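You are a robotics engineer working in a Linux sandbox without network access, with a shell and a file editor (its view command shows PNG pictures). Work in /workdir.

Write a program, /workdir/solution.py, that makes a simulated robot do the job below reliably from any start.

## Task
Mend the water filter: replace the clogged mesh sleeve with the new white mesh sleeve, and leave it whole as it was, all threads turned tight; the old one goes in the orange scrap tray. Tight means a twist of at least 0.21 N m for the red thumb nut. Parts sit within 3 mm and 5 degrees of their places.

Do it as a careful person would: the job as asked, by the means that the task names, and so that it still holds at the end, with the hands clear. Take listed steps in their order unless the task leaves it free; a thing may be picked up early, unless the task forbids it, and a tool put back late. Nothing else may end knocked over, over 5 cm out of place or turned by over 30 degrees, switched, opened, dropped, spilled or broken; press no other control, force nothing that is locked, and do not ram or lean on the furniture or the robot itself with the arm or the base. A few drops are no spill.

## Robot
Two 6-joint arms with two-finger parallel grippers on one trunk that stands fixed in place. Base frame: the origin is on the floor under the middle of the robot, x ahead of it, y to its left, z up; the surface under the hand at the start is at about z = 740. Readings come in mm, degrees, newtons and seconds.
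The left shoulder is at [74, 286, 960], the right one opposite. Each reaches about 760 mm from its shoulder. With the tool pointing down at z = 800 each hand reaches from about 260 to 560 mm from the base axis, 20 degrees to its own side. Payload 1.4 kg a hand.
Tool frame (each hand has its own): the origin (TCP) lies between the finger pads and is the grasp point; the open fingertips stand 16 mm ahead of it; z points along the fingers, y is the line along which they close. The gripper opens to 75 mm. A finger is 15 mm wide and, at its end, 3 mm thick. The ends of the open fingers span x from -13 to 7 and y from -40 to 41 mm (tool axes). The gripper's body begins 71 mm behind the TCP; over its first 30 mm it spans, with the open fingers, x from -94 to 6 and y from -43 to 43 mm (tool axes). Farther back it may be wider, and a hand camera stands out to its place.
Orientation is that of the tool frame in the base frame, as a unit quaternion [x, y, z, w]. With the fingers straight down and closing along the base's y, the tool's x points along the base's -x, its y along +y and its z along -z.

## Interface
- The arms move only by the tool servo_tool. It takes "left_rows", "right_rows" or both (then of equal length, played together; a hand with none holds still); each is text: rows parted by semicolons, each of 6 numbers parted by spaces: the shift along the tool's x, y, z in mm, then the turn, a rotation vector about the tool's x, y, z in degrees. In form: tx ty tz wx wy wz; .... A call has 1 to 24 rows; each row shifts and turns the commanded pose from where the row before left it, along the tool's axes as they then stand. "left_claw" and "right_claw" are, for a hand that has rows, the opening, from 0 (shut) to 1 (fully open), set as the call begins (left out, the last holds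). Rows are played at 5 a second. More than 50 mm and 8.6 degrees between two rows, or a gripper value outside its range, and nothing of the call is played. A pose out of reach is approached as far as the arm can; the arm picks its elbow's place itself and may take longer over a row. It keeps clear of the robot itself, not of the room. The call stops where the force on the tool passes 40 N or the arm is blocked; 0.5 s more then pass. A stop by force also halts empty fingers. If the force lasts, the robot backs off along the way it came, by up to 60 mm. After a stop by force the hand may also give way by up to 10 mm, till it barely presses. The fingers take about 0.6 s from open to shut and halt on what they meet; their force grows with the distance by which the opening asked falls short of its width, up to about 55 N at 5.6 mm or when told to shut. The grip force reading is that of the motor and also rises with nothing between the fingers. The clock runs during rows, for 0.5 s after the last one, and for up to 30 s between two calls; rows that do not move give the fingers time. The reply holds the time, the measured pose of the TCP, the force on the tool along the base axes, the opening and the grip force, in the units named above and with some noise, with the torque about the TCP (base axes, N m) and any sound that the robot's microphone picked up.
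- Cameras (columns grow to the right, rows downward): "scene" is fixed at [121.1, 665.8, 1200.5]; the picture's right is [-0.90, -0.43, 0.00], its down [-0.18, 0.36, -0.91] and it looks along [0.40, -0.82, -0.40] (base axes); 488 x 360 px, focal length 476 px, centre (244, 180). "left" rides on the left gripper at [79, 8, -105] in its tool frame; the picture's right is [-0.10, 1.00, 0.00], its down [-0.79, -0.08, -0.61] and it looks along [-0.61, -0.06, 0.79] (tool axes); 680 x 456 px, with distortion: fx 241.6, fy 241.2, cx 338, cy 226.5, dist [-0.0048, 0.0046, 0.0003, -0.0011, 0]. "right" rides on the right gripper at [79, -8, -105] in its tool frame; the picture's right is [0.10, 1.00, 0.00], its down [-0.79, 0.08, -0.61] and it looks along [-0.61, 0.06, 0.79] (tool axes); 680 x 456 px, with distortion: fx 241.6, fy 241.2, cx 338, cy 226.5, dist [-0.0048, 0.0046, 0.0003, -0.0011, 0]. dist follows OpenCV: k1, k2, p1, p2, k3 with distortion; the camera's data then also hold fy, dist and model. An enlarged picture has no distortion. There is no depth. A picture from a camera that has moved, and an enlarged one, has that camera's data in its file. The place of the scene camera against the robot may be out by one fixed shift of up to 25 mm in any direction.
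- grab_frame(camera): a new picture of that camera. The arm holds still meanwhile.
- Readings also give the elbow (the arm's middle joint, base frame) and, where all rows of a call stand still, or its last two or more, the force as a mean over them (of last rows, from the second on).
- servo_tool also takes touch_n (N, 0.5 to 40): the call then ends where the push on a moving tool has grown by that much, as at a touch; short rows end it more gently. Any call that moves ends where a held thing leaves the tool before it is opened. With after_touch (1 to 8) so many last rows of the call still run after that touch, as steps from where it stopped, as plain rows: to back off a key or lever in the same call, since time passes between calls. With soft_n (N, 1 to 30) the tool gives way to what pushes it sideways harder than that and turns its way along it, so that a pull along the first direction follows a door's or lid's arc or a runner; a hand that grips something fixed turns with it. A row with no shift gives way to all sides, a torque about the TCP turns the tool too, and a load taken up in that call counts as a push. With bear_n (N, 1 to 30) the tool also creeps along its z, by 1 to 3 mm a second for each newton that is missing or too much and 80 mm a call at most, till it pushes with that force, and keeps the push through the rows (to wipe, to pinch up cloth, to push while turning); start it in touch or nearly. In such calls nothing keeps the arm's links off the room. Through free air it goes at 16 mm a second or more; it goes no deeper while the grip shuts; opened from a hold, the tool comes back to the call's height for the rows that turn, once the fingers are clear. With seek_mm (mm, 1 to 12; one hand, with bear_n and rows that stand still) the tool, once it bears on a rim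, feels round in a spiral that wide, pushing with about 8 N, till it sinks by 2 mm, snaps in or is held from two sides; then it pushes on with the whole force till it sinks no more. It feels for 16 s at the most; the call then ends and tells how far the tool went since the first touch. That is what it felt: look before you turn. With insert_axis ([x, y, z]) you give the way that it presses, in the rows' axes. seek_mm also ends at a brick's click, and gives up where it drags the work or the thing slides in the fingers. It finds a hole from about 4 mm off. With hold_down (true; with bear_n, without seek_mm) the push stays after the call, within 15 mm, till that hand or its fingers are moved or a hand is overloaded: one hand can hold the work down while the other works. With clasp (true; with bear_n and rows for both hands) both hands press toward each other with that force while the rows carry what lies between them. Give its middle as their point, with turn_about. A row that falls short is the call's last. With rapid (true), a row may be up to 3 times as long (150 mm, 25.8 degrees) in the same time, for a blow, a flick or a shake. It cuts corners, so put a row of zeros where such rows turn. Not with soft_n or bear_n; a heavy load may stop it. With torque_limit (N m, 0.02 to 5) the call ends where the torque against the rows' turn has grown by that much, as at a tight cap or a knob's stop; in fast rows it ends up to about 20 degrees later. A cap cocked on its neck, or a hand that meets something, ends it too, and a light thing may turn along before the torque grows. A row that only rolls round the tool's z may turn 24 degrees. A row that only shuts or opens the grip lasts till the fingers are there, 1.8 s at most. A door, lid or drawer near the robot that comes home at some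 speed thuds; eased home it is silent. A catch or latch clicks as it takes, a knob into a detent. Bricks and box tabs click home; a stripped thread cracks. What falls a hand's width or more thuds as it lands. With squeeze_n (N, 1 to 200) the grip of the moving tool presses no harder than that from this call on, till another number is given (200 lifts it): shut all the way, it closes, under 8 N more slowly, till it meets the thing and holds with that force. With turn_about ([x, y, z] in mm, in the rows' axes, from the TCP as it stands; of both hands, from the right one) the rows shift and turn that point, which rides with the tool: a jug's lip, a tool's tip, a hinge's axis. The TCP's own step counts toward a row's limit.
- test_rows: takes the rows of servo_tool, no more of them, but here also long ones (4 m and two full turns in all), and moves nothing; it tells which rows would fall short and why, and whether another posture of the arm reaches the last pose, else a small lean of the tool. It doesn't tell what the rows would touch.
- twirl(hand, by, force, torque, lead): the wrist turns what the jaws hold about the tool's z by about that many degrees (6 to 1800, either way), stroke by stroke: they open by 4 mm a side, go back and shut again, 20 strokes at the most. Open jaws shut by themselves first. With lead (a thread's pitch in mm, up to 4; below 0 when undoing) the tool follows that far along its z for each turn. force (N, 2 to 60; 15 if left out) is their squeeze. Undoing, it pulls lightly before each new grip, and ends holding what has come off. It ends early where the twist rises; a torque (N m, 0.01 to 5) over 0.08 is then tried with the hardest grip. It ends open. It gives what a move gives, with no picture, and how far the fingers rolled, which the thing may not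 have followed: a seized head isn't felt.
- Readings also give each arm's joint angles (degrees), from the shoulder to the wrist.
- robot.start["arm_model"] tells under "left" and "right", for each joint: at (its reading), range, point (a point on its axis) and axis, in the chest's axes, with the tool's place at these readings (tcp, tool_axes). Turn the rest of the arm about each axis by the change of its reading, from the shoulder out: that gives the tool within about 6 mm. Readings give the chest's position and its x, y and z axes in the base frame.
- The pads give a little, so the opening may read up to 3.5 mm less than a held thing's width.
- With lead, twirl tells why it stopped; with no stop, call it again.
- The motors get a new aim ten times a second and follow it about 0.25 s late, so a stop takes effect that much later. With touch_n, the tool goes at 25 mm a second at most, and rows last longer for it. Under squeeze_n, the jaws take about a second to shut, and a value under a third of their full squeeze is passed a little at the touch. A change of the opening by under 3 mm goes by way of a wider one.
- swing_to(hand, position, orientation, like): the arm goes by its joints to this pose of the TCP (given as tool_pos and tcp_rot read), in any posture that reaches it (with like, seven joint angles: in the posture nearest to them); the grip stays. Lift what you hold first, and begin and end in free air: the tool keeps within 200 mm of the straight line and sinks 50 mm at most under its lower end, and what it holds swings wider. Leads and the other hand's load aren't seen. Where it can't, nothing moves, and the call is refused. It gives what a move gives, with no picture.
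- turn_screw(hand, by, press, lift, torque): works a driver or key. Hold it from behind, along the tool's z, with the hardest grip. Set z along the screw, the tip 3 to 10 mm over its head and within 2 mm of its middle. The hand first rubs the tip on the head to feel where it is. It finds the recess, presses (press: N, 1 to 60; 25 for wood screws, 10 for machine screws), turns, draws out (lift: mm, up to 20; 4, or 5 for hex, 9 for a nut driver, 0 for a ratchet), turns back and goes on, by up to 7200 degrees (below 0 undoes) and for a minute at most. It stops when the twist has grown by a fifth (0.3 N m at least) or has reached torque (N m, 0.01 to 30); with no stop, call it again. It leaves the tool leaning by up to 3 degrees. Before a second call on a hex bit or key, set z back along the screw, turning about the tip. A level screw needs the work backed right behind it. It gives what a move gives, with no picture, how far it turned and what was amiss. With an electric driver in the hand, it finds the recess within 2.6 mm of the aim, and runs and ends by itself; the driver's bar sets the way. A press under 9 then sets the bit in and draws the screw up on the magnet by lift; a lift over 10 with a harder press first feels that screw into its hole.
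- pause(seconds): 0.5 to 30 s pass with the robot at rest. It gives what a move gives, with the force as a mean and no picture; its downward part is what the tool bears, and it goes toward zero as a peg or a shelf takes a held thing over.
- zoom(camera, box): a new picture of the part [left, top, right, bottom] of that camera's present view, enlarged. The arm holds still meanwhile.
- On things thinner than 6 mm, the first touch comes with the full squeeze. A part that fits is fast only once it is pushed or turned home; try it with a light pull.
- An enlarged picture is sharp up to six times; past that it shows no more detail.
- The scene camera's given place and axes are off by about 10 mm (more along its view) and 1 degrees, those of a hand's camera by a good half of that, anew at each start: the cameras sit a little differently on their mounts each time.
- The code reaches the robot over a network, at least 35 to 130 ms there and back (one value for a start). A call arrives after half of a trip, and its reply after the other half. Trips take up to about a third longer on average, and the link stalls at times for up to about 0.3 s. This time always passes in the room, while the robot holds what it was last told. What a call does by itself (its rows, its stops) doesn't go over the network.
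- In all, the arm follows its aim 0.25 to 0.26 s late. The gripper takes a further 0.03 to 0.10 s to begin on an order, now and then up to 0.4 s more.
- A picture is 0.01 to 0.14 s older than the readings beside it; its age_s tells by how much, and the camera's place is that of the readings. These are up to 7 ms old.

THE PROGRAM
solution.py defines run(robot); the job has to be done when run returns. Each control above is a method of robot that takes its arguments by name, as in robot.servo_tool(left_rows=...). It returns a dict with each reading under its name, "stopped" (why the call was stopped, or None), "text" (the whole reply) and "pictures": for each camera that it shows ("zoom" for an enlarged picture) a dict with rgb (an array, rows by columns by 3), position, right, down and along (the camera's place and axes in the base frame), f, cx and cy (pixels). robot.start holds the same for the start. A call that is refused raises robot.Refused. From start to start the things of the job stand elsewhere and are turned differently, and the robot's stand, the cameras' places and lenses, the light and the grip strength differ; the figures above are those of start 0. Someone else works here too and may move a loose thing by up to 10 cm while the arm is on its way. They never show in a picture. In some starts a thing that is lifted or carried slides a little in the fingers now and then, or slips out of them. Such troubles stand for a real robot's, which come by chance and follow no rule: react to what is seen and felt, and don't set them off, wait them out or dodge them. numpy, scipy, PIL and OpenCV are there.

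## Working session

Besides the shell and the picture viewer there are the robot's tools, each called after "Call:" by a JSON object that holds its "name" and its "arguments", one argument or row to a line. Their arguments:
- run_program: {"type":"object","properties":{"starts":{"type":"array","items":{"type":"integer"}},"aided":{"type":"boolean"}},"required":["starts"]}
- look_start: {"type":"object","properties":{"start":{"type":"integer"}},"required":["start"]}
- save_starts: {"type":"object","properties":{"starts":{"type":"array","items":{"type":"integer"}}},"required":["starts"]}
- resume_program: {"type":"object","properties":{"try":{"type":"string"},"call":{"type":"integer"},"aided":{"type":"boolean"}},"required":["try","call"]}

Start 0 reads:
time: 0.0
left_tool_pos: [273.4, 42.8, 968.4]
left_tcp_rot: [0.002, 1.0, -0.003, 0.01]
left_force: [0.2, 0.2, -0.6]
left_moment: [0.0, -0.03, 0.04]
left_opening: 75.2
left_finger_force: 0.1
left_joint angles: [45.3, 19.4, 0.0, 84.2, 75.4, 90.6, 45.0]
left_elbow: [137.5, 224.7, 1209.4]
right_tool_pos: [344.6, -194.0, 968.9]
right_tcp_rot: [0.0, 1.0, 0.007, 0.004]
right_force: [-0.6, 0.1, -0.1]
right_moment: [0.0, 0.0, 0.0]
right_opening: 75.1
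right_finger_force: 0.0
right_joint angles: [17.6, 15.5, 0.0, 89.4, 74.5, 89.4, 17.6]
right_elbow: [144.6, -270.9, 1212.5]
chest position: [0.1, -0.2, 960.1]
chest axes: [[1.0, 0.0, 0.0], [0.0, 1.0, 0.0], [0.0, 0.0, 1.0]]
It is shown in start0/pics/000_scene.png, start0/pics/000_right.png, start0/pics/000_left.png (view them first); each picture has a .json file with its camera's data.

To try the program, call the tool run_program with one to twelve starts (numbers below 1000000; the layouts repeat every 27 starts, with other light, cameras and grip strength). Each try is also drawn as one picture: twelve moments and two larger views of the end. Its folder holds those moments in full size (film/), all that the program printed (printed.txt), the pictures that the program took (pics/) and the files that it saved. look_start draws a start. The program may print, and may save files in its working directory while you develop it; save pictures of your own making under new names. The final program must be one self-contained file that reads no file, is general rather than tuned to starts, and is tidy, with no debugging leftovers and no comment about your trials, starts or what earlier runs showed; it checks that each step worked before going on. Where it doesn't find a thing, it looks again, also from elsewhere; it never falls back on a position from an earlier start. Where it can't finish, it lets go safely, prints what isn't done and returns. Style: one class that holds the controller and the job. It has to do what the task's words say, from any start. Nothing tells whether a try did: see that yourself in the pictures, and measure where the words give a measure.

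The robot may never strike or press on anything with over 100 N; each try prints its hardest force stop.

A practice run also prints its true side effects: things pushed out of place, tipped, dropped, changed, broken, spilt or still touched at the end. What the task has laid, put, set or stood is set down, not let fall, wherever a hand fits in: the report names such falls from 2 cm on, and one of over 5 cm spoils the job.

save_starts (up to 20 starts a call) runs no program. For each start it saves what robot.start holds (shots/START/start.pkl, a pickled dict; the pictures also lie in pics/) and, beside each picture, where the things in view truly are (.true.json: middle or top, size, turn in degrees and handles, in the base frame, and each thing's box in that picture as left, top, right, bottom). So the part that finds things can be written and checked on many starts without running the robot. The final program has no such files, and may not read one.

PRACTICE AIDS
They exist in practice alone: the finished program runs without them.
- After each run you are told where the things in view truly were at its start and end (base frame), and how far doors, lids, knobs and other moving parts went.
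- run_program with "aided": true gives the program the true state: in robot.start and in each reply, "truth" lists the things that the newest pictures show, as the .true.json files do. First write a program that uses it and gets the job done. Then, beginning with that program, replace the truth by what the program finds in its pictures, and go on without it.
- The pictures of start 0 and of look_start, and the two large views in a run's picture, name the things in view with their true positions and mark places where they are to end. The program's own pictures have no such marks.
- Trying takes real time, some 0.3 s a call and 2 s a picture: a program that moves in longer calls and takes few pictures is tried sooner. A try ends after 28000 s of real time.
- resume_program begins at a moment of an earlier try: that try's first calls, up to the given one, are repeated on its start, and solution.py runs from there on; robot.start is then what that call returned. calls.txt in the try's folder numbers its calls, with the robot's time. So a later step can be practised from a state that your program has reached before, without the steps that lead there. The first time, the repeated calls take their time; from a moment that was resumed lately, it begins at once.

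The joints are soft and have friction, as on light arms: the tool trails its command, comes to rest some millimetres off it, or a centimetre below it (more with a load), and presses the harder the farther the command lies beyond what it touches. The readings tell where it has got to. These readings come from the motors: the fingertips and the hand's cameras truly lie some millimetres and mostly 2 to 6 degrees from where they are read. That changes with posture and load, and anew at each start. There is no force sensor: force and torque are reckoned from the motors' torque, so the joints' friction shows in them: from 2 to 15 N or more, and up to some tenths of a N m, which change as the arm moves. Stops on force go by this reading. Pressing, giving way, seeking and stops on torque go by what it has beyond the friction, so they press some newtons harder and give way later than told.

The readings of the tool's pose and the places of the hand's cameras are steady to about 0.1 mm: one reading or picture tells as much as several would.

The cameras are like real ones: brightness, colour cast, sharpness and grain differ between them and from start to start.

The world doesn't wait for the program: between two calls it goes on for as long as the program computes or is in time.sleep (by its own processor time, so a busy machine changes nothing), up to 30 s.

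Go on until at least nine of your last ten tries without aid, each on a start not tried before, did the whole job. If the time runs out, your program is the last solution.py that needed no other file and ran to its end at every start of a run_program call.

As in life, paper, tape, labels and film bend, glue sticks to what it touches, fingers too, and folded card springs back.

```bash
cd /workdir; ls -laR . | head -50; cat start0/pics/*.json; nproc; free -g; python3 -V
```

```text
.:
total 16
drwxr-xr-x  4 agent agent 4096 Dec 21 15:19 .
drwxr-xr-x 22 root  root  4096 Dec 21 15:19 ..
drwxr-xr-x  2 agent agent 4096 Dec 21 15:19 pics
drwxr-xr-x  3 agent agent 4096 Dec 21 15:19 start0

./pics:
total 8
drwxr-xr-x 2 agent agent 4096 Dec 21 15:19 .
drwxr-xr-x 4 agent agent 4096 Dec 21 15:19 ..

./start0:
total 12
drwxr-xr-x 3 agent agent 4096 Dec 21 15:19 .
drwxr-xr-x 4 agent agent 4096 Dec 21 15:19 ..
drwxr-xr-x 2 agent agent 4096 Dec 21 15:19 pics

./start0/pics:
total 976
drwxr-xr-x 2 agent agent   4096 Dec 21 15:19 .
drwxr-xr-x 3 agent agent   4096 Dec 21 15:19 ..
-rw-r--r-- 1 agent agent    275 Jan  1  1970 000_left.json
-rw-r--r-- 1 agent agent 377860 Jan  1  1970 000_left.png
-rw-r--r-- 1 agent agent    275 Jan  1  1970 000_right.json
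-rw-r--r-- 1 agent agent 346227 Jan  1  1970 000_right.png
-rw-r--r-- 1 agent agent    197 Jan  1  1970 000_scene.json
-rw-r--r-- 1 agent agent 248067 Jan  1  1970 000_scene.png
{"position": [191.4, 51.3, 1071.4], "right": [0.1029, 0.9947, -0.0033], "down": [0.7744, -0.078, 0.6278], "along": [0.6241, -0.0672, -0.7784], "f": 241.6, "cx": 338.0, "cy": 226.5, "fy": 241.2, "dist": [-0.0048, 0.0046, 0.0003, -0.0011, 0], "model": "radial", "age_s": 0.141}{"position": [264.9, -202.5, 1073.2], "right": [-0.0964, 0.9953, 0.0128], "down": [0.7826, 0.0679, 0.6187], "along": [0.615, 0.0697, -0.7855], "f": 241.6, "cx": 338.0, "cy": 226.5, "fy": 241.2, "dist": [-0.0048, 0.0046, 0.0003, -0.0011, 0], "model": "radial", "age_s": 0.113}{"position": [121.1, 665.8, 1200.5], "right": [-0.9011, -0.4336, 0.0], "down": [-0.1753, 0.3643, -0.9146], "along": [0.3965, -0.8242, -0.4043], "f": 476.0, "cx": 244.0, "cy": 180.0, "age_s": 0.106}2
               total        used        free      shared  buff/cache   available
Mem:               3           0           3           0           0           3
Swap:              0           0           0
Python 3.13.15
```

View /workdir/start0/pics/000_scene.png

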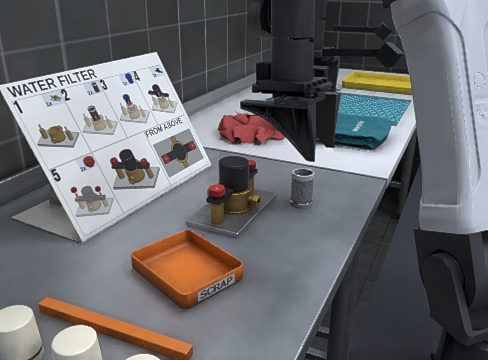

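View /workdir/start0/pics/000_right.png

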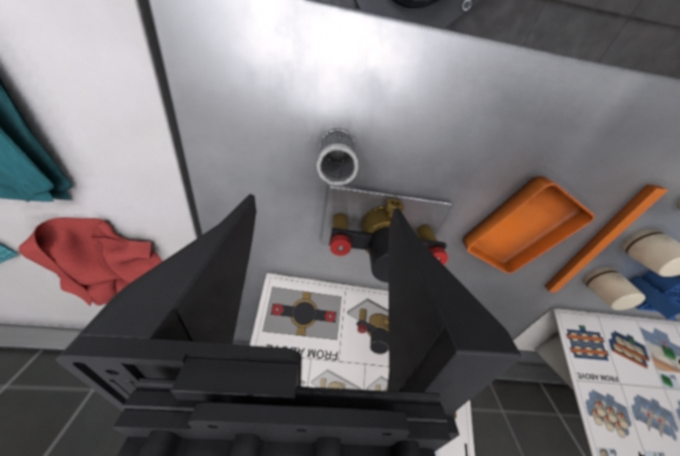

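View /workdir/start0/pics/000_left.png

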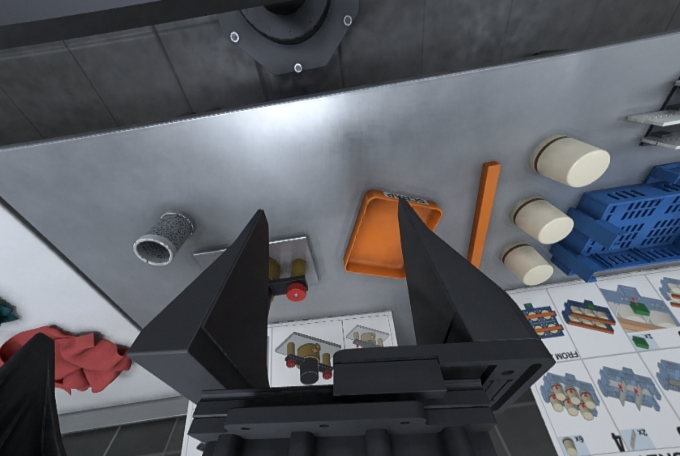

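Call:
{"name": "look_start", "arguments": {
  "start": 0
}}

```text
time: 0.0
left_tool_pos: [273.4, 42.8, 968.4]
left_tcp_rot: [0.002, 1.0, -0.003, 0.01]
left_force: [0.2, 0.2, -0.6]
left_moment: [0.0, -0.03, 0.04]
left_opening: 75.2
left_finger_force: 0.1
left_joint angles: [45.3, 19.4, 0.0, 84.2, 75.4, 90.6, 45.0]
left_elbow: [137.5, 224.7, 1209.4]
right_tool_pos: [344.6, -194.0, 968.9]
right_tcp_rot: [0.0, 1.0, 0.007, 0.004]
right_force: [-0.6, 0.1, -0.1]
right_moment: [0.0, 0.0, 0.0]
right_opening: 75.1
right_finger_force: 0.0
right_joint angles: [17.6, 15.5, 0.0, 89.4, 74.5, 89.4, 17.6]
right_elbow: [144.6, -270.9, 1212.5]
chest position: [0.1, -0.2, 960.1]
chest axes: [[1.0, 0.0, 0.0], [0.0, 1.0, 0.0], [0.0, 0.0, 1.0]]
pictures: runs/001_start0/pics/000_scene.png, runs/001_start0/pics/000_right.png, runs/001_start0/pics/000_left.png
```

Call:
{"name": "save_starts", "arguments": {
  "starts": [0,1,2,3,4,5,6,7,8,9,10,11,12,13,14,15,16,17,18,19]
}}

```text
shots/0: start.pkl, 
shots/1: start.pkl, 
shots/2: start.pkl, 
shots/3: start.pkl, 
shots/4: start.pkl, 
shots/5: start.pkl, 
shots/6: start.pkl, 
shots/7: start.pkl, 
shots/8: start.pkl, 
shots/9: start.pkl, 
shots/10: start.pkl, 
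shots/11: start.pkl, 
shots/12: start.pkl, 
shots/13: start.pkl, 
shots/14: start.pkl, pics/000_scene.true.json, pics/000_right.true.json, pics/000_left.true.json
shots/15: start.pkl, 
shots/16: start.pkl, pics/000_scene.true.json, pics/000_right.true.json, pics/000_left.true.json
shots/17: start.pkl, 
shots/18: start.pkl, 
shots/19: start.pkl, 
```

```bash
cd /workdir; ls -R shots/0 shots/14 runs; cat shots/14/pics/*.true.json; python3 -c "
import pickle
d=pickle.load(open('shots/0/start.pkl','rb'))
for k,v in d.items():
    if k=='pictures':
        for c,p in v.items(): print(c,{a:(b if a!='rgb' else b.shape) for a,b in p.items()})
    else: print(k,v)
"
```

```text
runs:
001_start0

runs/001_start0:
pics

runs/001_start0/pics:
000_left.json
000_left.png
000_right.json
000_right.png
000_scene.json
000_scene.png

shots/0:
pics
start.pkl

shots/0/pics:
000_left.json
000_left.png
000_right.json
000_right.png
000_scene.json
000_scene.png

shots/14:
pics
start.pkl

shots/14/pics:
000_left.json
000_left.png
000_left.true.json
000_right.json
000_right.png
000_right.true.json
000_scene.json
000_scene.png
000_scene.true.json
{"time_s": 0.0, "things": [{"name": "white mesh sleeve", "centre": [304.0, -227.0, 776.0], "size": [46.0, 46.0, 72.0], "yaw": -123.0, "tilt": 0, "foot_top_z": [740.0, 812.0], "box": [98, 132, 163, 181]}, {"name": "filter cover", "centre": [390.0, 10.0, 822.0], "size": [170.0, 59.0, 54.0], "yaw": -90.0, "tilt": 0, "foot_top_z": [795.0, 849.0], "box": [243, 183, 350, 234]}, {"name": "red thumb nut", "centre": [390.0, 80.0, 813.0], "size": [30.0, 30.0, 18.0], "yaw": -90.0, "tilt": 0, "foot_top_z": [804.0, 822.0], "box": [331, 192, 350, 213]}, {"name": "red thumb nut", "centre": [390.0, -60.0, 813.0], "size": [30.0, 30.0, 18.0], "yaw": -90.0, "tilt": 0, "foot_top_z":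 [804.0, 822.0], "box": [242, 200, 263, 219]}, {"name": "scrap tray", "top": [317.0, 213.0, 744.0], "size": [114.0, 144.0], "yaw": -84.0}, {"name": "filter body", "centre": [390.0, 10.0, 781.0], "size": [190.0, 110.0, 82.0], "yaw": -90.0, "tilt": 0, "foot_top_z": [740.0, 822.0], "box": [238, 150, 355, 214]}, {"name": "orange scrap tray", "centre": [317.0, 213.0, 755.0], "size": [120.0, 150.0, 30.0], "yaw": -84.0, "tilt": 0, "foot_top_z": [740.0, 770.0], "box": [379, 70, 474, 187]}, {"name": "filter leaflet", "centre": [644.0, -39.0, 873.0], "size": [420.0, 193.0, 265.0], "yaw": -96.0, "tilt": 0, "foot_top_z": [740.0, 1005.0], "box": [168, 245, 394, 409]}, {"name": "hold-down bar", "centre": [380.0, 395.0, 748.0], "size": [239.0, 18.0, 16.0], "yaw": 2.0, "tilt": 0, "foot_top_z": [740.0, 756.0], "box": [496, 79, 568, 219]}]}{"time_s": 0.0, "things": [{"name": "white mesh sleeve", "centre": [304.0, -227.0, 776.0], "size": [46.0, 46.0, 72.0], "yaw": -123.0, "tilt": 0, "foot_top_z": [740.0, 812.0], "box": [245, 74, 295, 129]}, {"name": "filter cover", "centre": [390.0, 10.0, 822.0], "size": [170.0, 59.0, 54.0], "yaw": -90.0, "tilt": 0, "foot_top_z": [795.0, 849.0], "box": [371, 179, 484, 233]}, {"name": "red thumb nut", "centre": [390.0, 80.0, 813.0], "size": [30.0, 30.0, 18.0], "yaw": -90.0, "tilt": 0, "foot_top_z": [804.0, 822.0], "box": [463, 200, 487, 220]}, {"name": "red thumb nut", "centre": [390.0, -60.0, 813.0], "size": [30.0, 30.0, 18.0], "yaw": -90.0, "tilt": 0, "foot_top_z": [804.0, 822.0], "box": [374, 185, 396, 207]}, {"name": "scrap tray", "top": [317.0, 213.0, 744.0], "size": [114.0, 144.0], "yaw": -84.0}, {"name": "filter body", "centre": [390.0, 10.0, 781.0], "size": [190.0, 110.0, 82.0], "yaw": -90.0, "tilt": 0, "foot_top_z": [740.0, 822.0], "box": [357, 138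, 490, 214]}, {"name": "orange scrap tray", "centre": [317.0, 213.0, 755.0], "size": [120.0, 150.0, 30.0], "yaw": -84.0, "tilt": 0, "foot_top_z": [740.0, 770.0], "box": [500, 106, 647, 208]}, {"name": "filter leaflet", "centre": [644.0, -39.0, 873.0], "size": [420.0, 193.0, 265.0], "yaw": -96.0, "tilt": 0, "foot_top_z": [740.0, 1005.0], "box": [256, 219, 459, 376]}, {"name": "hold-down bar", "centre": [380.0, 395.0, 748.0], "size": [239.0, 18.0, 16.0], "yaw": 2.0, "tilt": 0, "foot_top_z": [740.0, 756.0], "box": [564, 143, 684, 256]}]}{"time_s": 0.0, "things": [{"name": "white mesh sleeve", "centre": [304.0, -227.0, 776.0], "size": [46.0, 46.0, 72.0], "yaw": -123.0, "tilt": 0, "foot_top_z": [740.0, 812.0], "box": [286, 153, 297, 177]}, {"name": "filter cover", "centre": [390.0, 10.0, 822.0], "size": [170.0, 59.0, 54.0], "yaw": -90.0, "tilt": 0, "foot_top_z": [795.0, 849.0], "box": [213, 165, 250, 197]}, {"name": "red thumb nut", "centre": [390.0, 80.0, 813.0], "size": [30.0, 30.0, 18.0], "yaw": -90.0, "tilt": 0, "foot_top_z": [804.0, 822.0], "box": [214, 184, 224, 193]}, {"name": "red thumb nut", "centre": [390.0, -60.0, 813.0], "size": [30.0, 30.0, 18.0], "yaw": -90.0, "tilt": 0, "foot_top_z": [804.0, 822.0], "box": [240, 165, 248, 173]}, {"name": "scrap tray", "top": [317.0, 213.0, 744.0], "size": [114.0, 144.0], "yaw": -84.0}, {"name": "filter body", "centre": [390.0, 10.0, 781.0], "size": [190.0, 110.0, 82.0], "yaw": -90.0, "tilt": 0, "foot_top_z": [740.0, 822.0], "box": [202, 167, 261, 216]}, {"name": "orange scrap tray", "centre": [317.0, 213.0, 755.0], "size": [120.0, 150.0, 30.0], "yaw": -84.0, "tilt": 0, "foot_top_z": [740.0, 770.0], "box": [182, 213, 245, 255]}, {"name": "filter leaflet", "centre": [644.0, -39.0, 873.0], "size": [420.0, 193.0, 265.0], "yaw": -96.0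, "tilt": 0, "foot_top_z": [740.0, 1005.0], "box": [115, 81, 239, 205]}, {"name": "hold-down bar", "centre": [380.0, 395.0, 748.0], "size": [239.0, 18.0, 16.0], "yaw": 2.0, "tilt": 0, "foot_top_z": [740.0, 756.0], "box": [121, 244, 193, 281]}]}stopped None
text time: 0.0
left_tool_pos: [273.4, 42.8, 968.4]
left_tcp_rot: [0.002, 1.0, -0.003, 0.01]
left_force: [0.2, 0.2, -0.6]
left_moment: [0.0, -0.03, 0.04]
left_opening: 75.2
left_finger_force: 0.1
left_joint angles: [45.3, 19.4, 0.0, 84.2, 75.4, 90.6, 45.0]
left_elbow: [137.5, 224.7, 1209.4]
right_tool_pos: [344.6, -194.0, 968.9]
right_tcp_rot: [0.0, 1.0, 0.007, 0.004]
right_force: [-0.6, 0.1, -0.1]
right_moment: [0.0, 0.0, 0.0]
right_opening: 75.1
right_finger_force: 0.0
right_joint angles: [17.6, 15.5, 0.0, 89.4, 74.5, 89.4, 17.6]
right_elbow: [144.6, -270.9, 1212.5]
chest position: [0.1, -0.2, 960.1]
chest axes: [[1.0, 0.0, 0.0], [0.0, 1.0, 0.0], [0.0, 0.0, 1.0]]
time 0.0
left_tool_pos [273.4, 42.8, 968.4]
left_tcp_rot [0.002, 1.0, -0.003, 0.01]
left_force [0.2, 0.2, -0.6]
left_moment [0.0, -0.03, 0.04]
left_opening 75.2
left_finger_force 0.1
left_joint angles [45.3, 19.4, 0.0, 84.2, 75.4, 90.6, 45.0]
left_elbow [137.5, 224.7, 1209.4]
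right_tool_pos [344.6, -194.0, 968.9]
right_tcp_rot [0.0, 1.0, 0.007, 0.004]
right_force [-0.6, 0.1, -0.1]
right_moment [0.0, 0.0, 0.0]
right_opening 75.1
right_finger_force 0.0
right_joint angles [17.6, 15.5, 0.0, 89.4, 74.5, 89.4, 17.6]
right_elbow [144.6, -270.9, 1212.5]
chest position [0.1, -0.2, 960.1]
chest axes [[1.0, 0.0, 0.0], [0.0, 1.0, 0.0], [0.0, 0.0, 1.0]]
scene {'position': array([ 121.1,  665.8, 1200.5]), 'right': array([-0.9011, -0.4336,  0.    ]), 'down': array([-0.1753,  0.3643, -0.9146]), 'along': array([ 0.3965, -0.8242, -0.4043]), 'f': 476.0, 'cx': 244.0, 'cy': 180.0, 'age_s': 0.106, 'rgb': (360, 488, 3)}
right {'position': array([ 264.9, -202.5, 1073.2]), 'right': array([-0.0964,  0.9953,  0.0128]), 'down': array([0.7826, 0.0679, 0.6187]), 'along': array([ 0.615 ,  0.0697, -0.7855]), 'f': 241.6, 'cx': 338.0, 'cy': 226.5, 'fy': 241.2, 'dist': array([-0.0048,  0.0046,  0.0003, -0.0011,  0.    ]), 'model': 'radial', 'age_s': 0.113, 'rgb': (456, 680, 3)}
left {'position': array([ 191.4,   51.3, 1071.4]), 'right': array([ 0.1029,  0.9947, -0.0033]), 'down': array([ 0.7744, -0.078 ,  0.6278]), 'along': array([ 0.6241, -0.0672, -0.7784]), 'f': 241.6, 'cx': 338.0, 'cy': 226.5, 'fy': 241.2, 'dist': array([-0.0048,  0.0046,  0.0003, -0.0011,  0.    ]), 'model': 'radial', 'age_s': 0.141, 'rgb': (456, 680, 3)}
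arm_model {'left': {'at': [45.26, 19.4, 0.0, 84.21, 75.43, 90.56, 45.04], 'range': [[-148.0, 173.0], [-88.0, 118.0], [0.0, 0.0], [2.0, 175.0], [-88.0, 88.0], [2.0, 178.0], [-118.0, 118.0]], 'point': [[60.0, 300.0, -40.9], [74.1, 285.8, 0.0], [74.1, 285.8, 0.0], [135.8, 223.5, 249.0], [313.3, 44.3, 249.7], [342.0, 15.4, 176.4], [314.9, 43.3, 140.4]], 'axis': [[0.0, 0.0, -1.0], [0.7103, 0.7039, 0.0], [0.0, 0.0, 0.0], [0.7103, 0.7039, 0.0], [0.7103, 0.7039, 0.0], [0.7038, -0.7102, 0.0168], [-0.0187, 0.0051, 0.9998]], 'slides': [False, False, False, False, False, False, False], 'tcp': [273.3, 42.8, 8.6], 'tool_axes': [[-0.9998, 0.0037, -0.0187], [0.0038, 1.0, -0.005], [0.0187, -0.0051, -0.9998]]}, 'right': {'at': [17.62, 15.47, 0.0, 89.4, 74.53, 89.36, 17.6], 'range': [[-148.0, 173.0], [-88.0, 118.0], [0.0, 0.0], [2.0, 175.0], [-88.0, 88.0], [2.0, 178.0], [-118.0, 118.0]], 'point': [[60.0, -300.0, -40.9], [79.1, -293.9, 0.0], [79.1, -293.9, 0.0], [146.2, -272.6, 254.4], [386.5, -196.3, 249.6], [424.9, -184.1, 176.0], [387.5, -195.6, 140.3]], 'axis': [[0.0, 0.0, 1.0], [-0.3027, 0.9531, 0.0], [0.0, 0.0, 0.0], [-0.3027, 0.9531, 0.0], [-0.3027, 0.9531, 0.0], [-0.9531, -0.3026, -0.0105], [0.0066, 0.0139, -0.9999]], 'slides': [False, False, False, False, False, False, False], 'tcp': [344.4, -193.8, 9.0], 'tool_axes': [[-1.0, -0.0004, -0.0066], [-0.0005, 0.9999, 0.0139], [0.0066, 0.0139, -0.9999]]}}
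```

View /workdir/runs/001_start0/pics/000_scene.png

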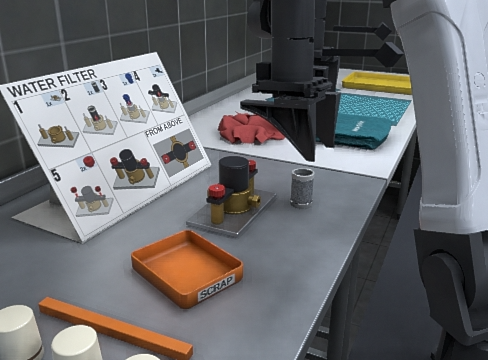

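```bash
cd /workdir; cat shots/16/pics/000_scene.true.json; mkdir -p dev; python3 -c "
from PIL import Image
for cam,(w,h),n in (('scene',(488,360),4),):
  for part in (0,1):
    im=Image.new('RGB',(w*4,h*3))
    for i in range(10):
        im.paste(Image.open(f'shots/{i+part*10}/pics/000_{cam}.png'),((i%4)*w,(i//4)*h))
    im.save(f'dev/m_{cam}{part}.png')
"
```

```text
{"time_s": 0.0, "things": [{"name": "white mesh sleeve", "centre": [504.0, -83.0, 776.0], "size": [46.0, 46.0, 72.0], "yaw": -56.0, "tilt": 0, "foot_top_z": [740.0, 812.0], "box": [184, 130, 205, 165]}, {"name": "filter cover", "centre": [390.0, 10.0, 822.0], "size": [170.0, 59.0, 54.0], "yaw": -90.0, "tilt": 0, "foot_top_z": [795.0, 849.0], "box": [216, 144, 246, 199]}, {"name": "red thumb nut", "centre": [390.0, 80.0, 813.0], "size": [30.0, 30.0, 18.0], "yaw": -90.0, "tilt": 0, "foot_top_z": [804.0, 822.0], "box": [217, 178, 232, 193]}, {"name": "red thumb nut", "centre": [390.0, -60.0, 813.0], "size": [30.0, 30.0, 18.0], "yaw": -90.0, "tilt": 0, "foot_top_z": [804.0, 822.0], "box": [232, 140, 245, 148]}, {"name": "scrap tray", "top": [347.0, 255.0, 744.0], "size": [114.0, 144.0], "yaw": -115.0}, {"name": "folded teal t-shirt", "centre": [311.0, -562.0, 771.0], "size": [215.0, 244.0, 21.0], "yaw": -89.0, "tilt": 0, "foot_top_z": [759.0, 783.0], "box": [258, 60, 333, 90]}, {"name": "folded teal t-shirt", "centre": [314.0, -558.0, 750.0], "size": [215.0, 244.0, 21.0], "yaw": -91.0, "tilt": 0, "foot_top_z": [738.0, 762.0], "box": [261, 69, 327, 97]}, {"name": "filter body", "centre": [390.0, 10.0, 781.0], "size": [190.0, 110.0, 82.0], "yaw": -90.0, "tilt": 0, "foot_top_z": [740.0, 822.0], "box": [197, 143, 263, 223]}, {"name": "orange scrap tray", "centre": [347.0, 255.0, 755.0], "size": [120.0, 150.0, 30.0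], "yaw": -115.0, "tilt": 0, "foot_top_z": [740.0, 770.0], "box": [173, 235, 278, 327]}, {"name": "red tea towel", "centre": [580.0, -469.0, 758.0], "corners": [[470.0, -522.0, 755.0], [662.0, -558.0, 755.0], [671.0, -441.0, 742.0], [495.0, -374.0, 748.0]], "top_z": 792.0, "box": [176, 64, 243, 103]}, {"name": "hold-down bar", "centre": [380.0, 395.0, 748.0], "size": [239.0, 18.0, 16.0], "yaw": 2.0, "tilt": 0, "foot_top_z": [740.0, 756.0], "box": [107, 333, 263, 360]}]}
```

View /workdir/dev/m_scene0.png

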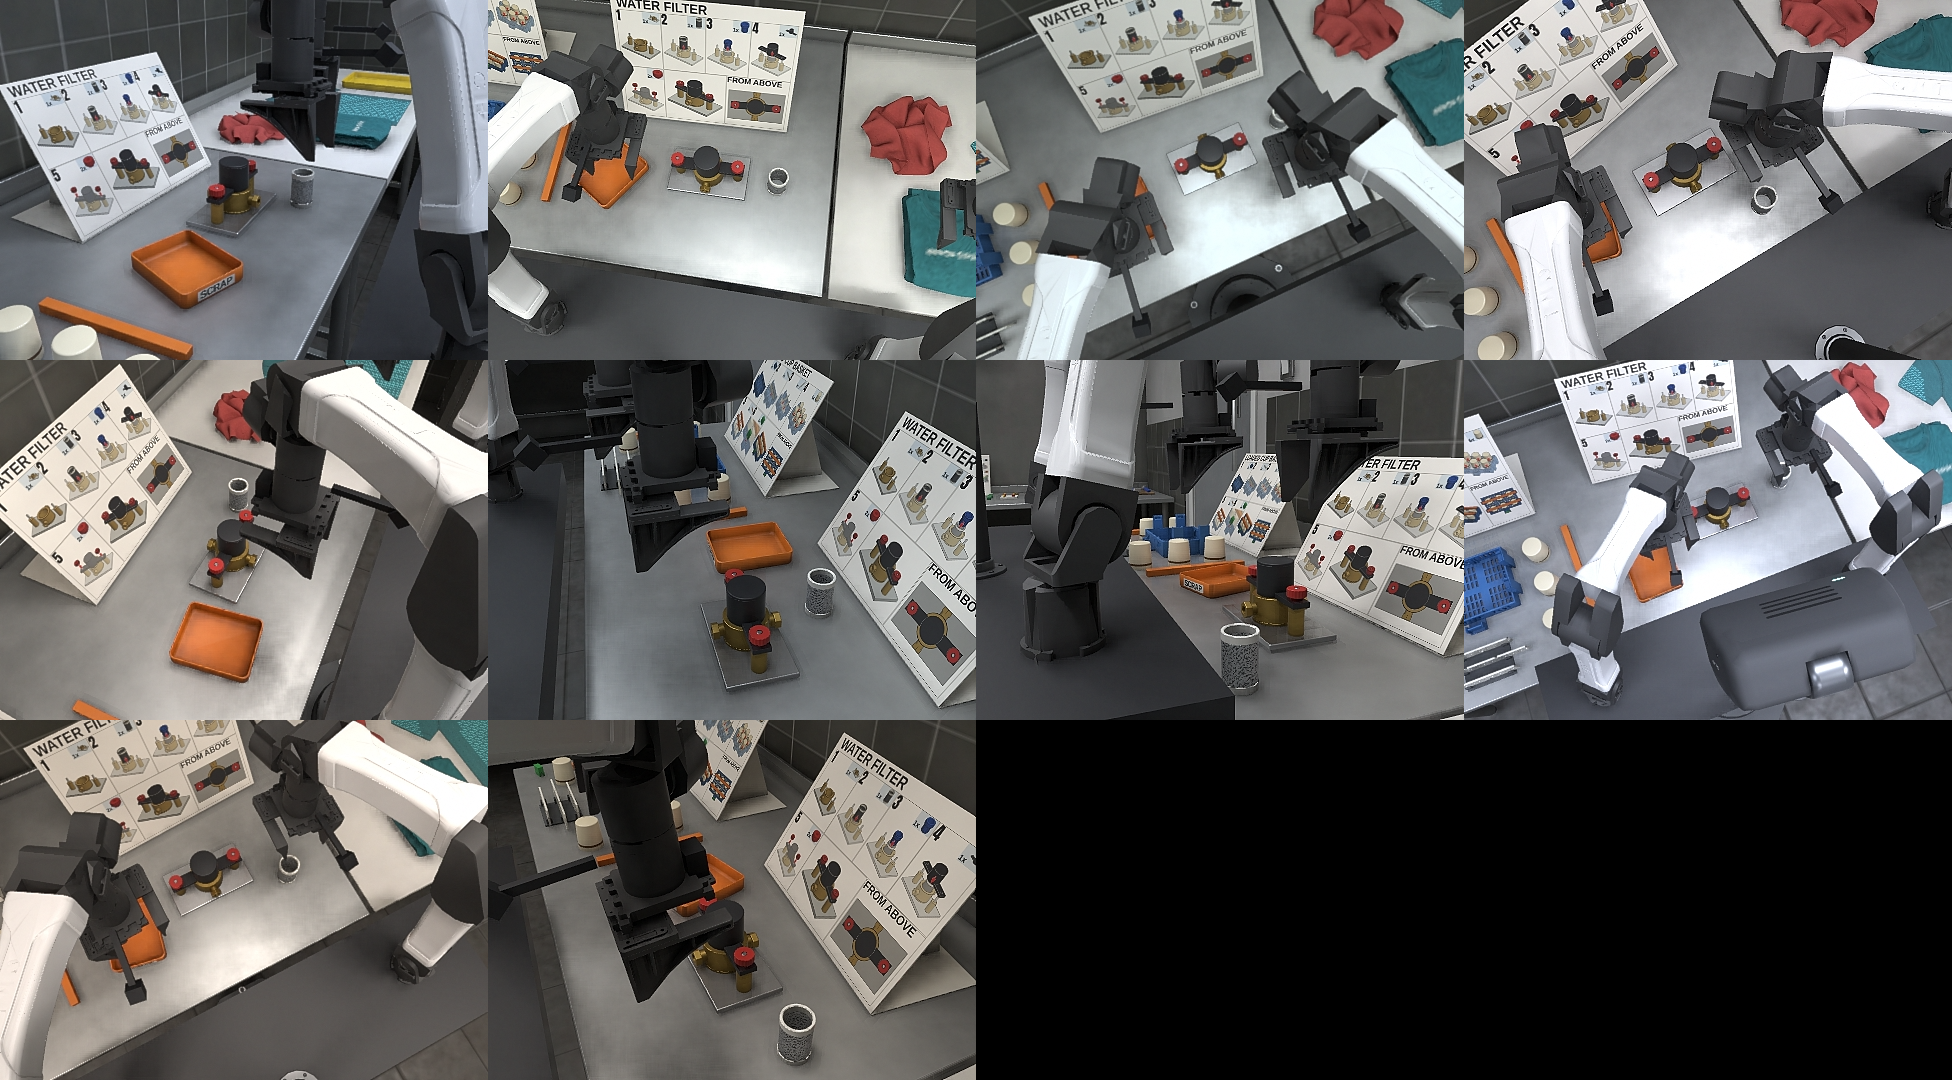

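View /workdir/dev/m_scene1.png

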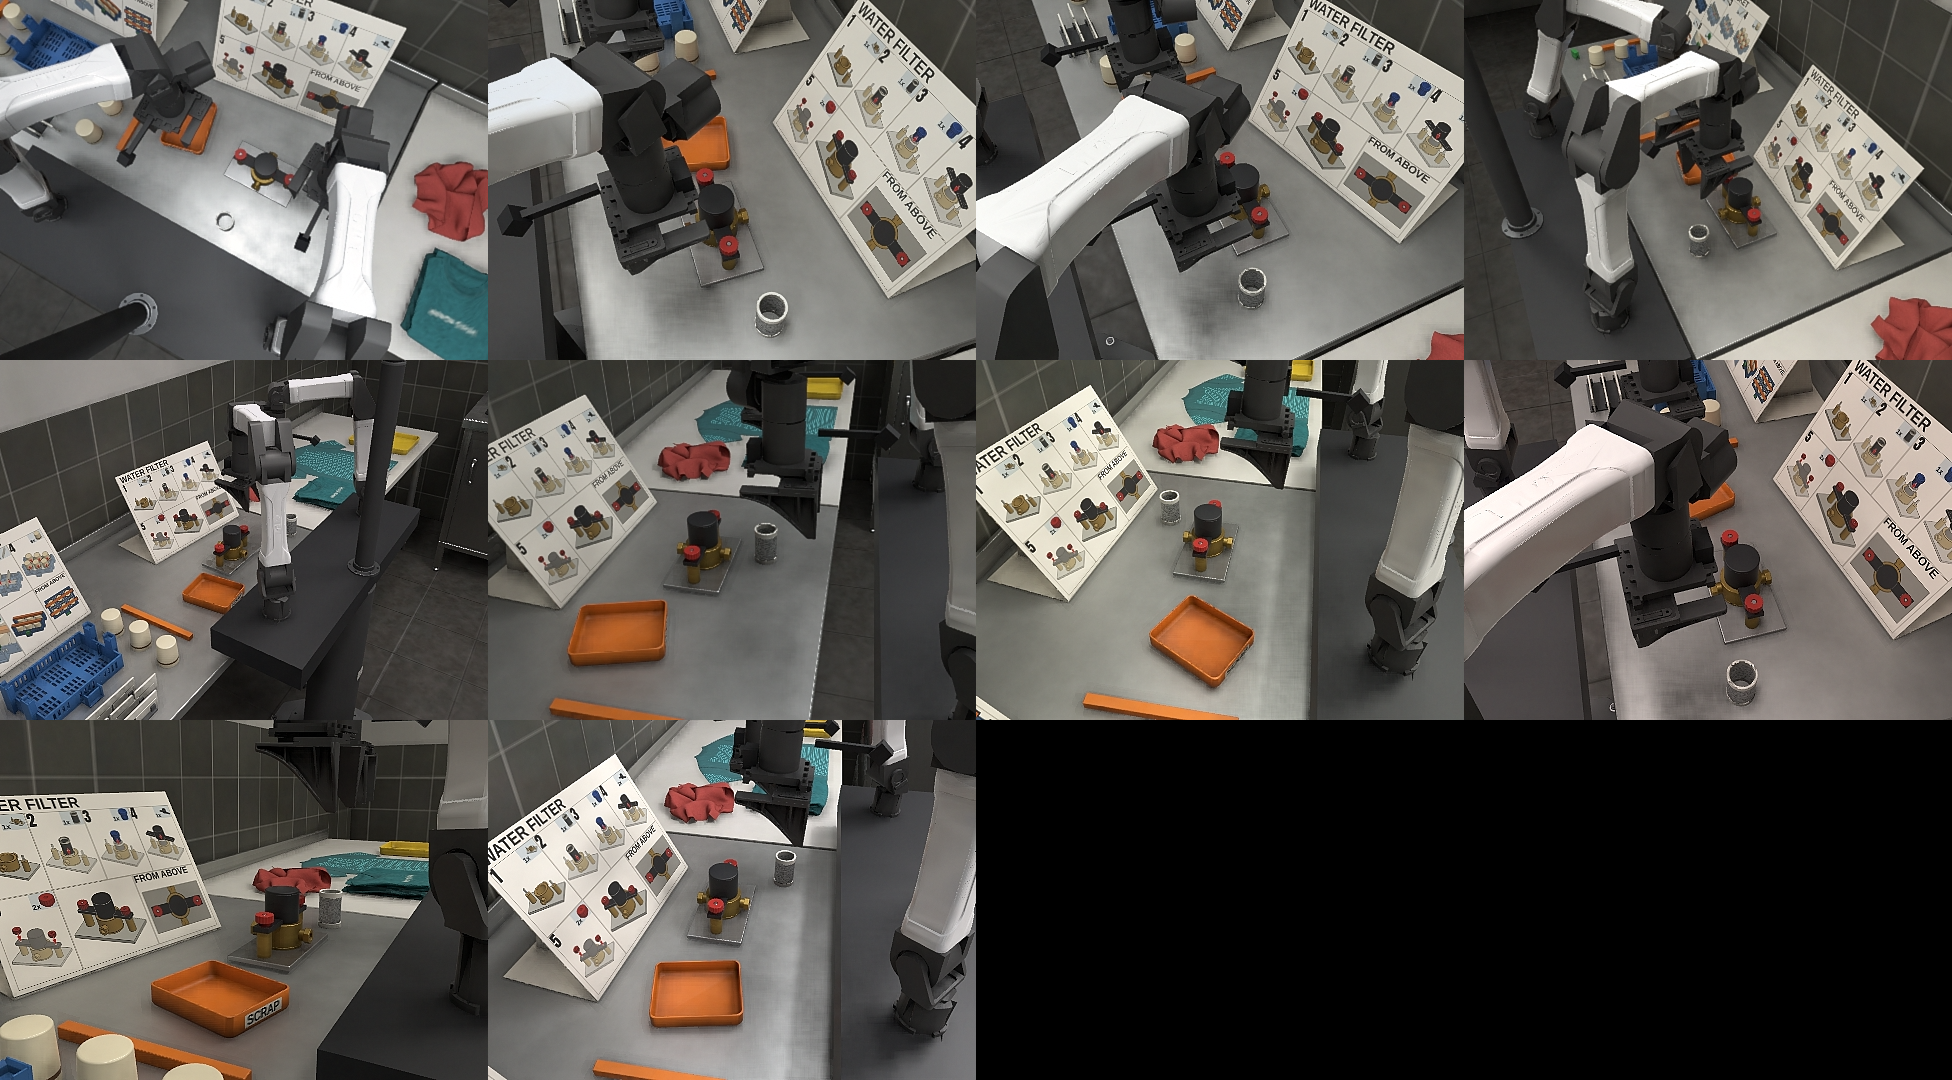

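Call:
{"name": "save_starts", "arguments": {
  "starts": [20,21,22,23,24,25,26,27,28,41,43]
}}

```text
shots/20: start.pkl, 
shots/21: start.pkl, 
shots/22: start.pkl, 
shots/23: start.pkl, 
shots/24: start.pkl, 
shots/25: start.pkl, 
shots/26: start.pkl, 
shots/27: start.pkl, 
shots/28: start.pkl, 
shots/41: start.pkl, 
shots/43: start.pkl, 
```

```bash
cd /workdir; cat > solution.py <<'EOF'
import numpy as np, json
def run(robot):
    print(json.dumps(robot.start.get('truth'), default=str))
    print([m for m in dir(robot) if not m.startswith('_')])
    for box in ([120,0,210,66],[205,0,295,66],[130,60,220,126],[215,65,305,131],[170,130,270,205],[265,155,315,205]):
        r=robot.zoom(camera='scene',box=box)
        print(r['text'])
        print({k:(v if k!='rgb' else v.shape) for k,v in r['pictures']['zoom'].items()})
    r=robot.grab_frame(camera='left')
    print(r)
    r=robot.zoom(camera='left',box=[200,100,480,300])
    print({k:(v if k!='rgb' else v.shape) for k,v in r['pictures']['zoom'].items()})
    r=robot.servo_tool(left_rows='0 0 -10 0 0 0')
    print(r['text'], r.keys(), r['pictures'].keys())
EOF
```

```text
(no output)
```

Call:
{"name": "run_program", "arguments": {
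  "starts": [1],
  "aided": true
}}

```text
start 1: the program ran to its end; ended at 1 s after 9 calls; force stops 0; side effects: none; picture: runs/004_start1/film.png
truly, at the start (base frame, mm): 
truly, at the end (base frame, mm): 
 'age_s': 0.052, 'rgb': array([[[102, 106, 108],
        [103, 107, 109],
        [103, 107, 108],
        ...,
        [149, 155, 156],
        [148, 154, 155],
        [149, 155, 156]],

       [[103, 106, 107],
        [103, 106, 108],
        [105, 108, 109],
        ...,
        [148, 153, 156],
        [148, 153, 155],
        [149, 154, 155]],

       [[103, 107, 108],
        [105, 108, 110],
        [104, 107, 108],
        ...,
        [150, 154, 156],
        [150, 154, 156],
        [149, 154, 155]],

       ...,

       [[ 67,  66,  61],
        [ 67,  66,  61],
        [ 66,  66,  61],
        ...,
        [ 62,  63,  63],
        [ 53,  54,  55],
        [ 64,  65,  67]],

       [[ 66,  66,  61],
        [ 65,  65,  60],
        [ 66,  67,  61],
        ...,
        [ 71,  72,  73],
        [ 67,  68,  69],
        [ 97,  98,  98]],

       [[ 66,  66,  60],
        [ 65,  66,  60],
        [ 65,  67,  61],
        ...,
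        [ 68,  69,  69],
        [ 78,  79,  79],
        [122, 123, 122]]], shape=(456, 680, 3), dtype=uint8)}}}
{'position': array([ 253.4,  222.4, 1072.8]), 'right': array([ 0.1003,  0.995 , -0.0033]), 'down': array([ 0.7787, -0.0764,  0.6227]), 'along': array([ 0.6193, -0.065 , -0.7825]), 'f': 547.9, 'cx': 334.7, 'cy': 288.2, 'age_s': 0.055, 'rgb': (455, 680, 3)}
time: 1.3
left_tool_pos: [333.1, 213.9, 975.7]
left_tcp_rot: [0.001, 1.0, -0.002, 0.005]
left_force: [-0.6, 0.1, -0.9]
left_moment: [-0.02, -0.03, 0.03]
left_opening: 75.0
left_finger_force: 0.1
left_joint angles: [15.2, 11.8, 0.0, 92.4, 75.2, 90.0, 15.2]
left_elbow: [131.1, 281.8, 1218.1]
right_tool_pos: [284.6, -429.7, 986.8]
right_tcp_rot: [0.002, 1.0, -0.009, -0.004]
right_force: [-0.2, 0.4, -0.4]
right_moment: [-0.05, -0.02, 0.02]
right_opening: 74.8
right_finger_force: 0.0
right_joint angles: [-25.2, 5.7, 0.0, 97.1, 77.2, 91.1, -25.0]
right_elbow: [102.0, -318.5, 1223.0]
left joints allow a turn about the tool's z of: [140.0, -100.0]
chest position: [-0.1, -0.2, 959.9]
chest axes: [[1.0, 0.0, 0.0], [0.0, 1.0, 0.0], [0.0, 0.0, 1.0]] dict_keys(['stopped', 'text', 'time', 'left_tool_pos', 'left_tcp_rot', 'left_force', 'left_moment', 'left_opening', 'left_finger_force', 'left_joint angles', 'left_elbow', 'right_tool_pos', 'right_tcp_rot', 'right_force', 'right_moment', 'right_opening', 'right_finger_force', 'right_joint angles', 'right_elbow', "left joints allow a turn about the tool's z of", 'chest position', 'chest axes', 'truth', 'pictures']) dict_keys([])
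```

```bash
cd /workdir; ls -R runs/004_start1; head -c 3000 runs/004_start1/printed.txt; cat runs/004_start1/calls.txt
```

```text
runs/004_start1:
calls.txt
film
film.png
pics
printed.txt
solution.py

runs/004_start1/film:
00_0s.png
01_0s.png
02_0s.png
03_0s.png
04_0s.png
05_0s.png
06_1s.png
07_1s.png
08_1s.png
09_1s.png
10_1s.png
11_1s.png

runs/004_start1/pics:
000_left.json
000_left.png
000_right.json
000_right.png
000_scene.json
000_scene.png
001_zoom.json
001_zoom.png
002_zoom.json
002_zoom.png
003_zoom.json
003_zoom.png
004_zoom.json
004_zoom.png
005_zoom.json
005_zoom.png
006_zoom.json
006_zoom.png
007_left.json
007_left.png
008_zoom.json
008_zoom.png
[]
['Refused', 'start']
5.42 times; it has an f, cx and cy of its own
{'position': array([  85.2,  -90.4, 1735.1]), 'right': array([ 0.1707, -0.9853,  0.    ]), 'down': array([-0.9264, -0.1605, -0.3406]), 'along': array([ 0.3356,  0.0581, -0.9402]), 'f': 2280.0, 'cx': 672.4, 'cy': 976.0, 'age_s': 0.078, 'rgb': (360, 488, 3)}
5.42 times; it has an f, cx and cy of its own
{'position': array([  85.2,  -90.4, 1735.1]), 'right': array([ 0.1707, -0.9853,  0.    ]), 'down': array([-0.9264, -0.1605, -0.3406]), 'along': array([ 0.3356,  0.0581, -0.9402]), 'f': 2280.0, 'cx': 211.5, 'cy': 976.0, 'age_s': 0.071, 'rgb': (360, 488, 3)}
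5.42 times; it has an f, cx and cy of its own
{'position': array([  85.2,  -90.4, 1735.1]), 'right': array([ 0.1707, -0.9853,  0.    ]), 'down': array([-0.9264, -0.1605, -0.3406]), 'along': array([ 0.3356,  0.0581, -0.9402]), 'f': 2280.0, 'cx': 618.1, 'cy': 651.7, 'age_s': 0.064, 'rgb': (360, 488, 3)}
5.42 times; it has an f, cx and cy of its own
{'position': array([  85.2,  -90.4, 1735.1]), 'right': array([ 0.1707, -0.9853,  0.    ]), 'down': array([-0.9264, -0.1605, -0.3406]), 'along': array([ 0.3356,  0.0581, -0.9402]), 'f': 2280.0, 'cx': 157.2, 'cy': 624.6, 'age_s': 0.124, 'rgb': (360, 488, 3)}
4.80 times; it has an f, cx and cy of its own
{'position': array([  85.2,  -90.4, 1735.1]), 'right': array([ 0.1707, -0.9853,  0.    ]), 'down': array([-0.9264, -0.1605, -0.3406]), 'along': array([ 0.3356,  0.0581, -0.9402]), 'f': 2018.4, 'cx': 359.2, 'cy': 240.0, 'age_s': 0.06, 'rgb': (360, 488, 3)}
7.20 times; it has an f, cx and cy of its own
{'position': array([  85.2,  -90.4, 1735.1]), 'right': array([ 0.1707, -0.9853,  0.    ]), 'down': array([-0.9264, -0.1605, -0.3406]), 'along': array([ 0.3356,  0.0581, -0.9402]), 'f': 3027.6, 'cx': -87.2, 'cy': 180.0, 'age_s': 0.12, 'rgb': (360, 488, 3)}
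{'stopped': None, 'text': 'taken', 'taken': '', 'truth': [], 'pictures': {'left': {'position': array([ 253.4,  222.4, 1072.8]), 'right': array([ 0.1003,  0.995 , -0.0033]), 'down': array([ 0.7787, -0.0764,  0.6227]), 'along': array([ 0.6193, -0.065 , -0.7825]), 'f': 241.6, 'cx': 338.0, 'cy': 226.5, 'fy': 241.2, 'dist': array([-0.0048,  0.0046,  0.0003, -0.0011,  0.    ]), 'model': 'radial', 'age_s': 0.052, 'rgb': array([[[102, 106, 108],
        [103, 107, 109],
        [103, 107, 108],
        ...,
        [149, 155, 156],
        [148, 154, 155],
        [149, 155, 156]],

       [[103, 106, 107],
        [103, 106, 108],
        [105, 108, 109],
        ...,
        [148, 153, 156],
        [148, 153, 155],
        [149, 154, 155]],

       [[103, 107, 108],
        [105, 108, 110],
        [104, 107, 108],
        ...,
        [150, 154, 156],
        [150, 154, 156],
        [149, 154, 155]],

       ...,

       [[ 67,  66,  61],
        [ 67,  66,  61],
        [ 66,  66,  61],
        ...,
        [ 62,  63,  63],
        [ 53,  54,  55],
        [ 64,  65,  67]],

       [[ 66,  66,  61],
        [ 65,  65,  60],
        [ 66,  67,  1 0.1 s zoom
2 0.1 s zoom
3 0.2 s zoom
4 0.2 s zoom
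5 0.3 s zoom
6 0.4 s zoom
7 0.5 s grab_frame
8 0.5 s zoom
9 1.3 s servo_tool
```

```bash
cd /workdir; cat > dev/mont.py <<'EOF'
import sys
from PIL import Image, ImageDraw
def mont(files,out,cols=3,scale=1.0):
    ims=[Image.open(f).convert('RGB') for f in files]
    w=int(max(i.width for i in ims)*scale); h=int(max(i.height for i in ims)*scale)
    rows=(len(ims)+cols-1)//cols
    M=Image.new('RGB',(w*cols,h*rows))
    for k,(i,f) in enumerate(zip(ims,files)):
        i=i.resize((int(i.width*scale),int(i.height*scale)),Image.LANCZOS)
        ImageDraw.Draw(i).text((3,3),'/'.join(f.split('/')[-3:]),fill=(255,255,0))
        M.paste(i,((k%cols)*w,(k//cols)*h))
    M.save(out)
if __name__=='__main__':
    mont(sys.argv[4:],sys.argv[1],int(sys.argv[2]),float(sys.argv[3]))
EOF
python3 dev/mont.py dev/m.png 3 1.3 runs/004_start1/pics/00[1-6]_zoom.png
```

```text
(no output)
```

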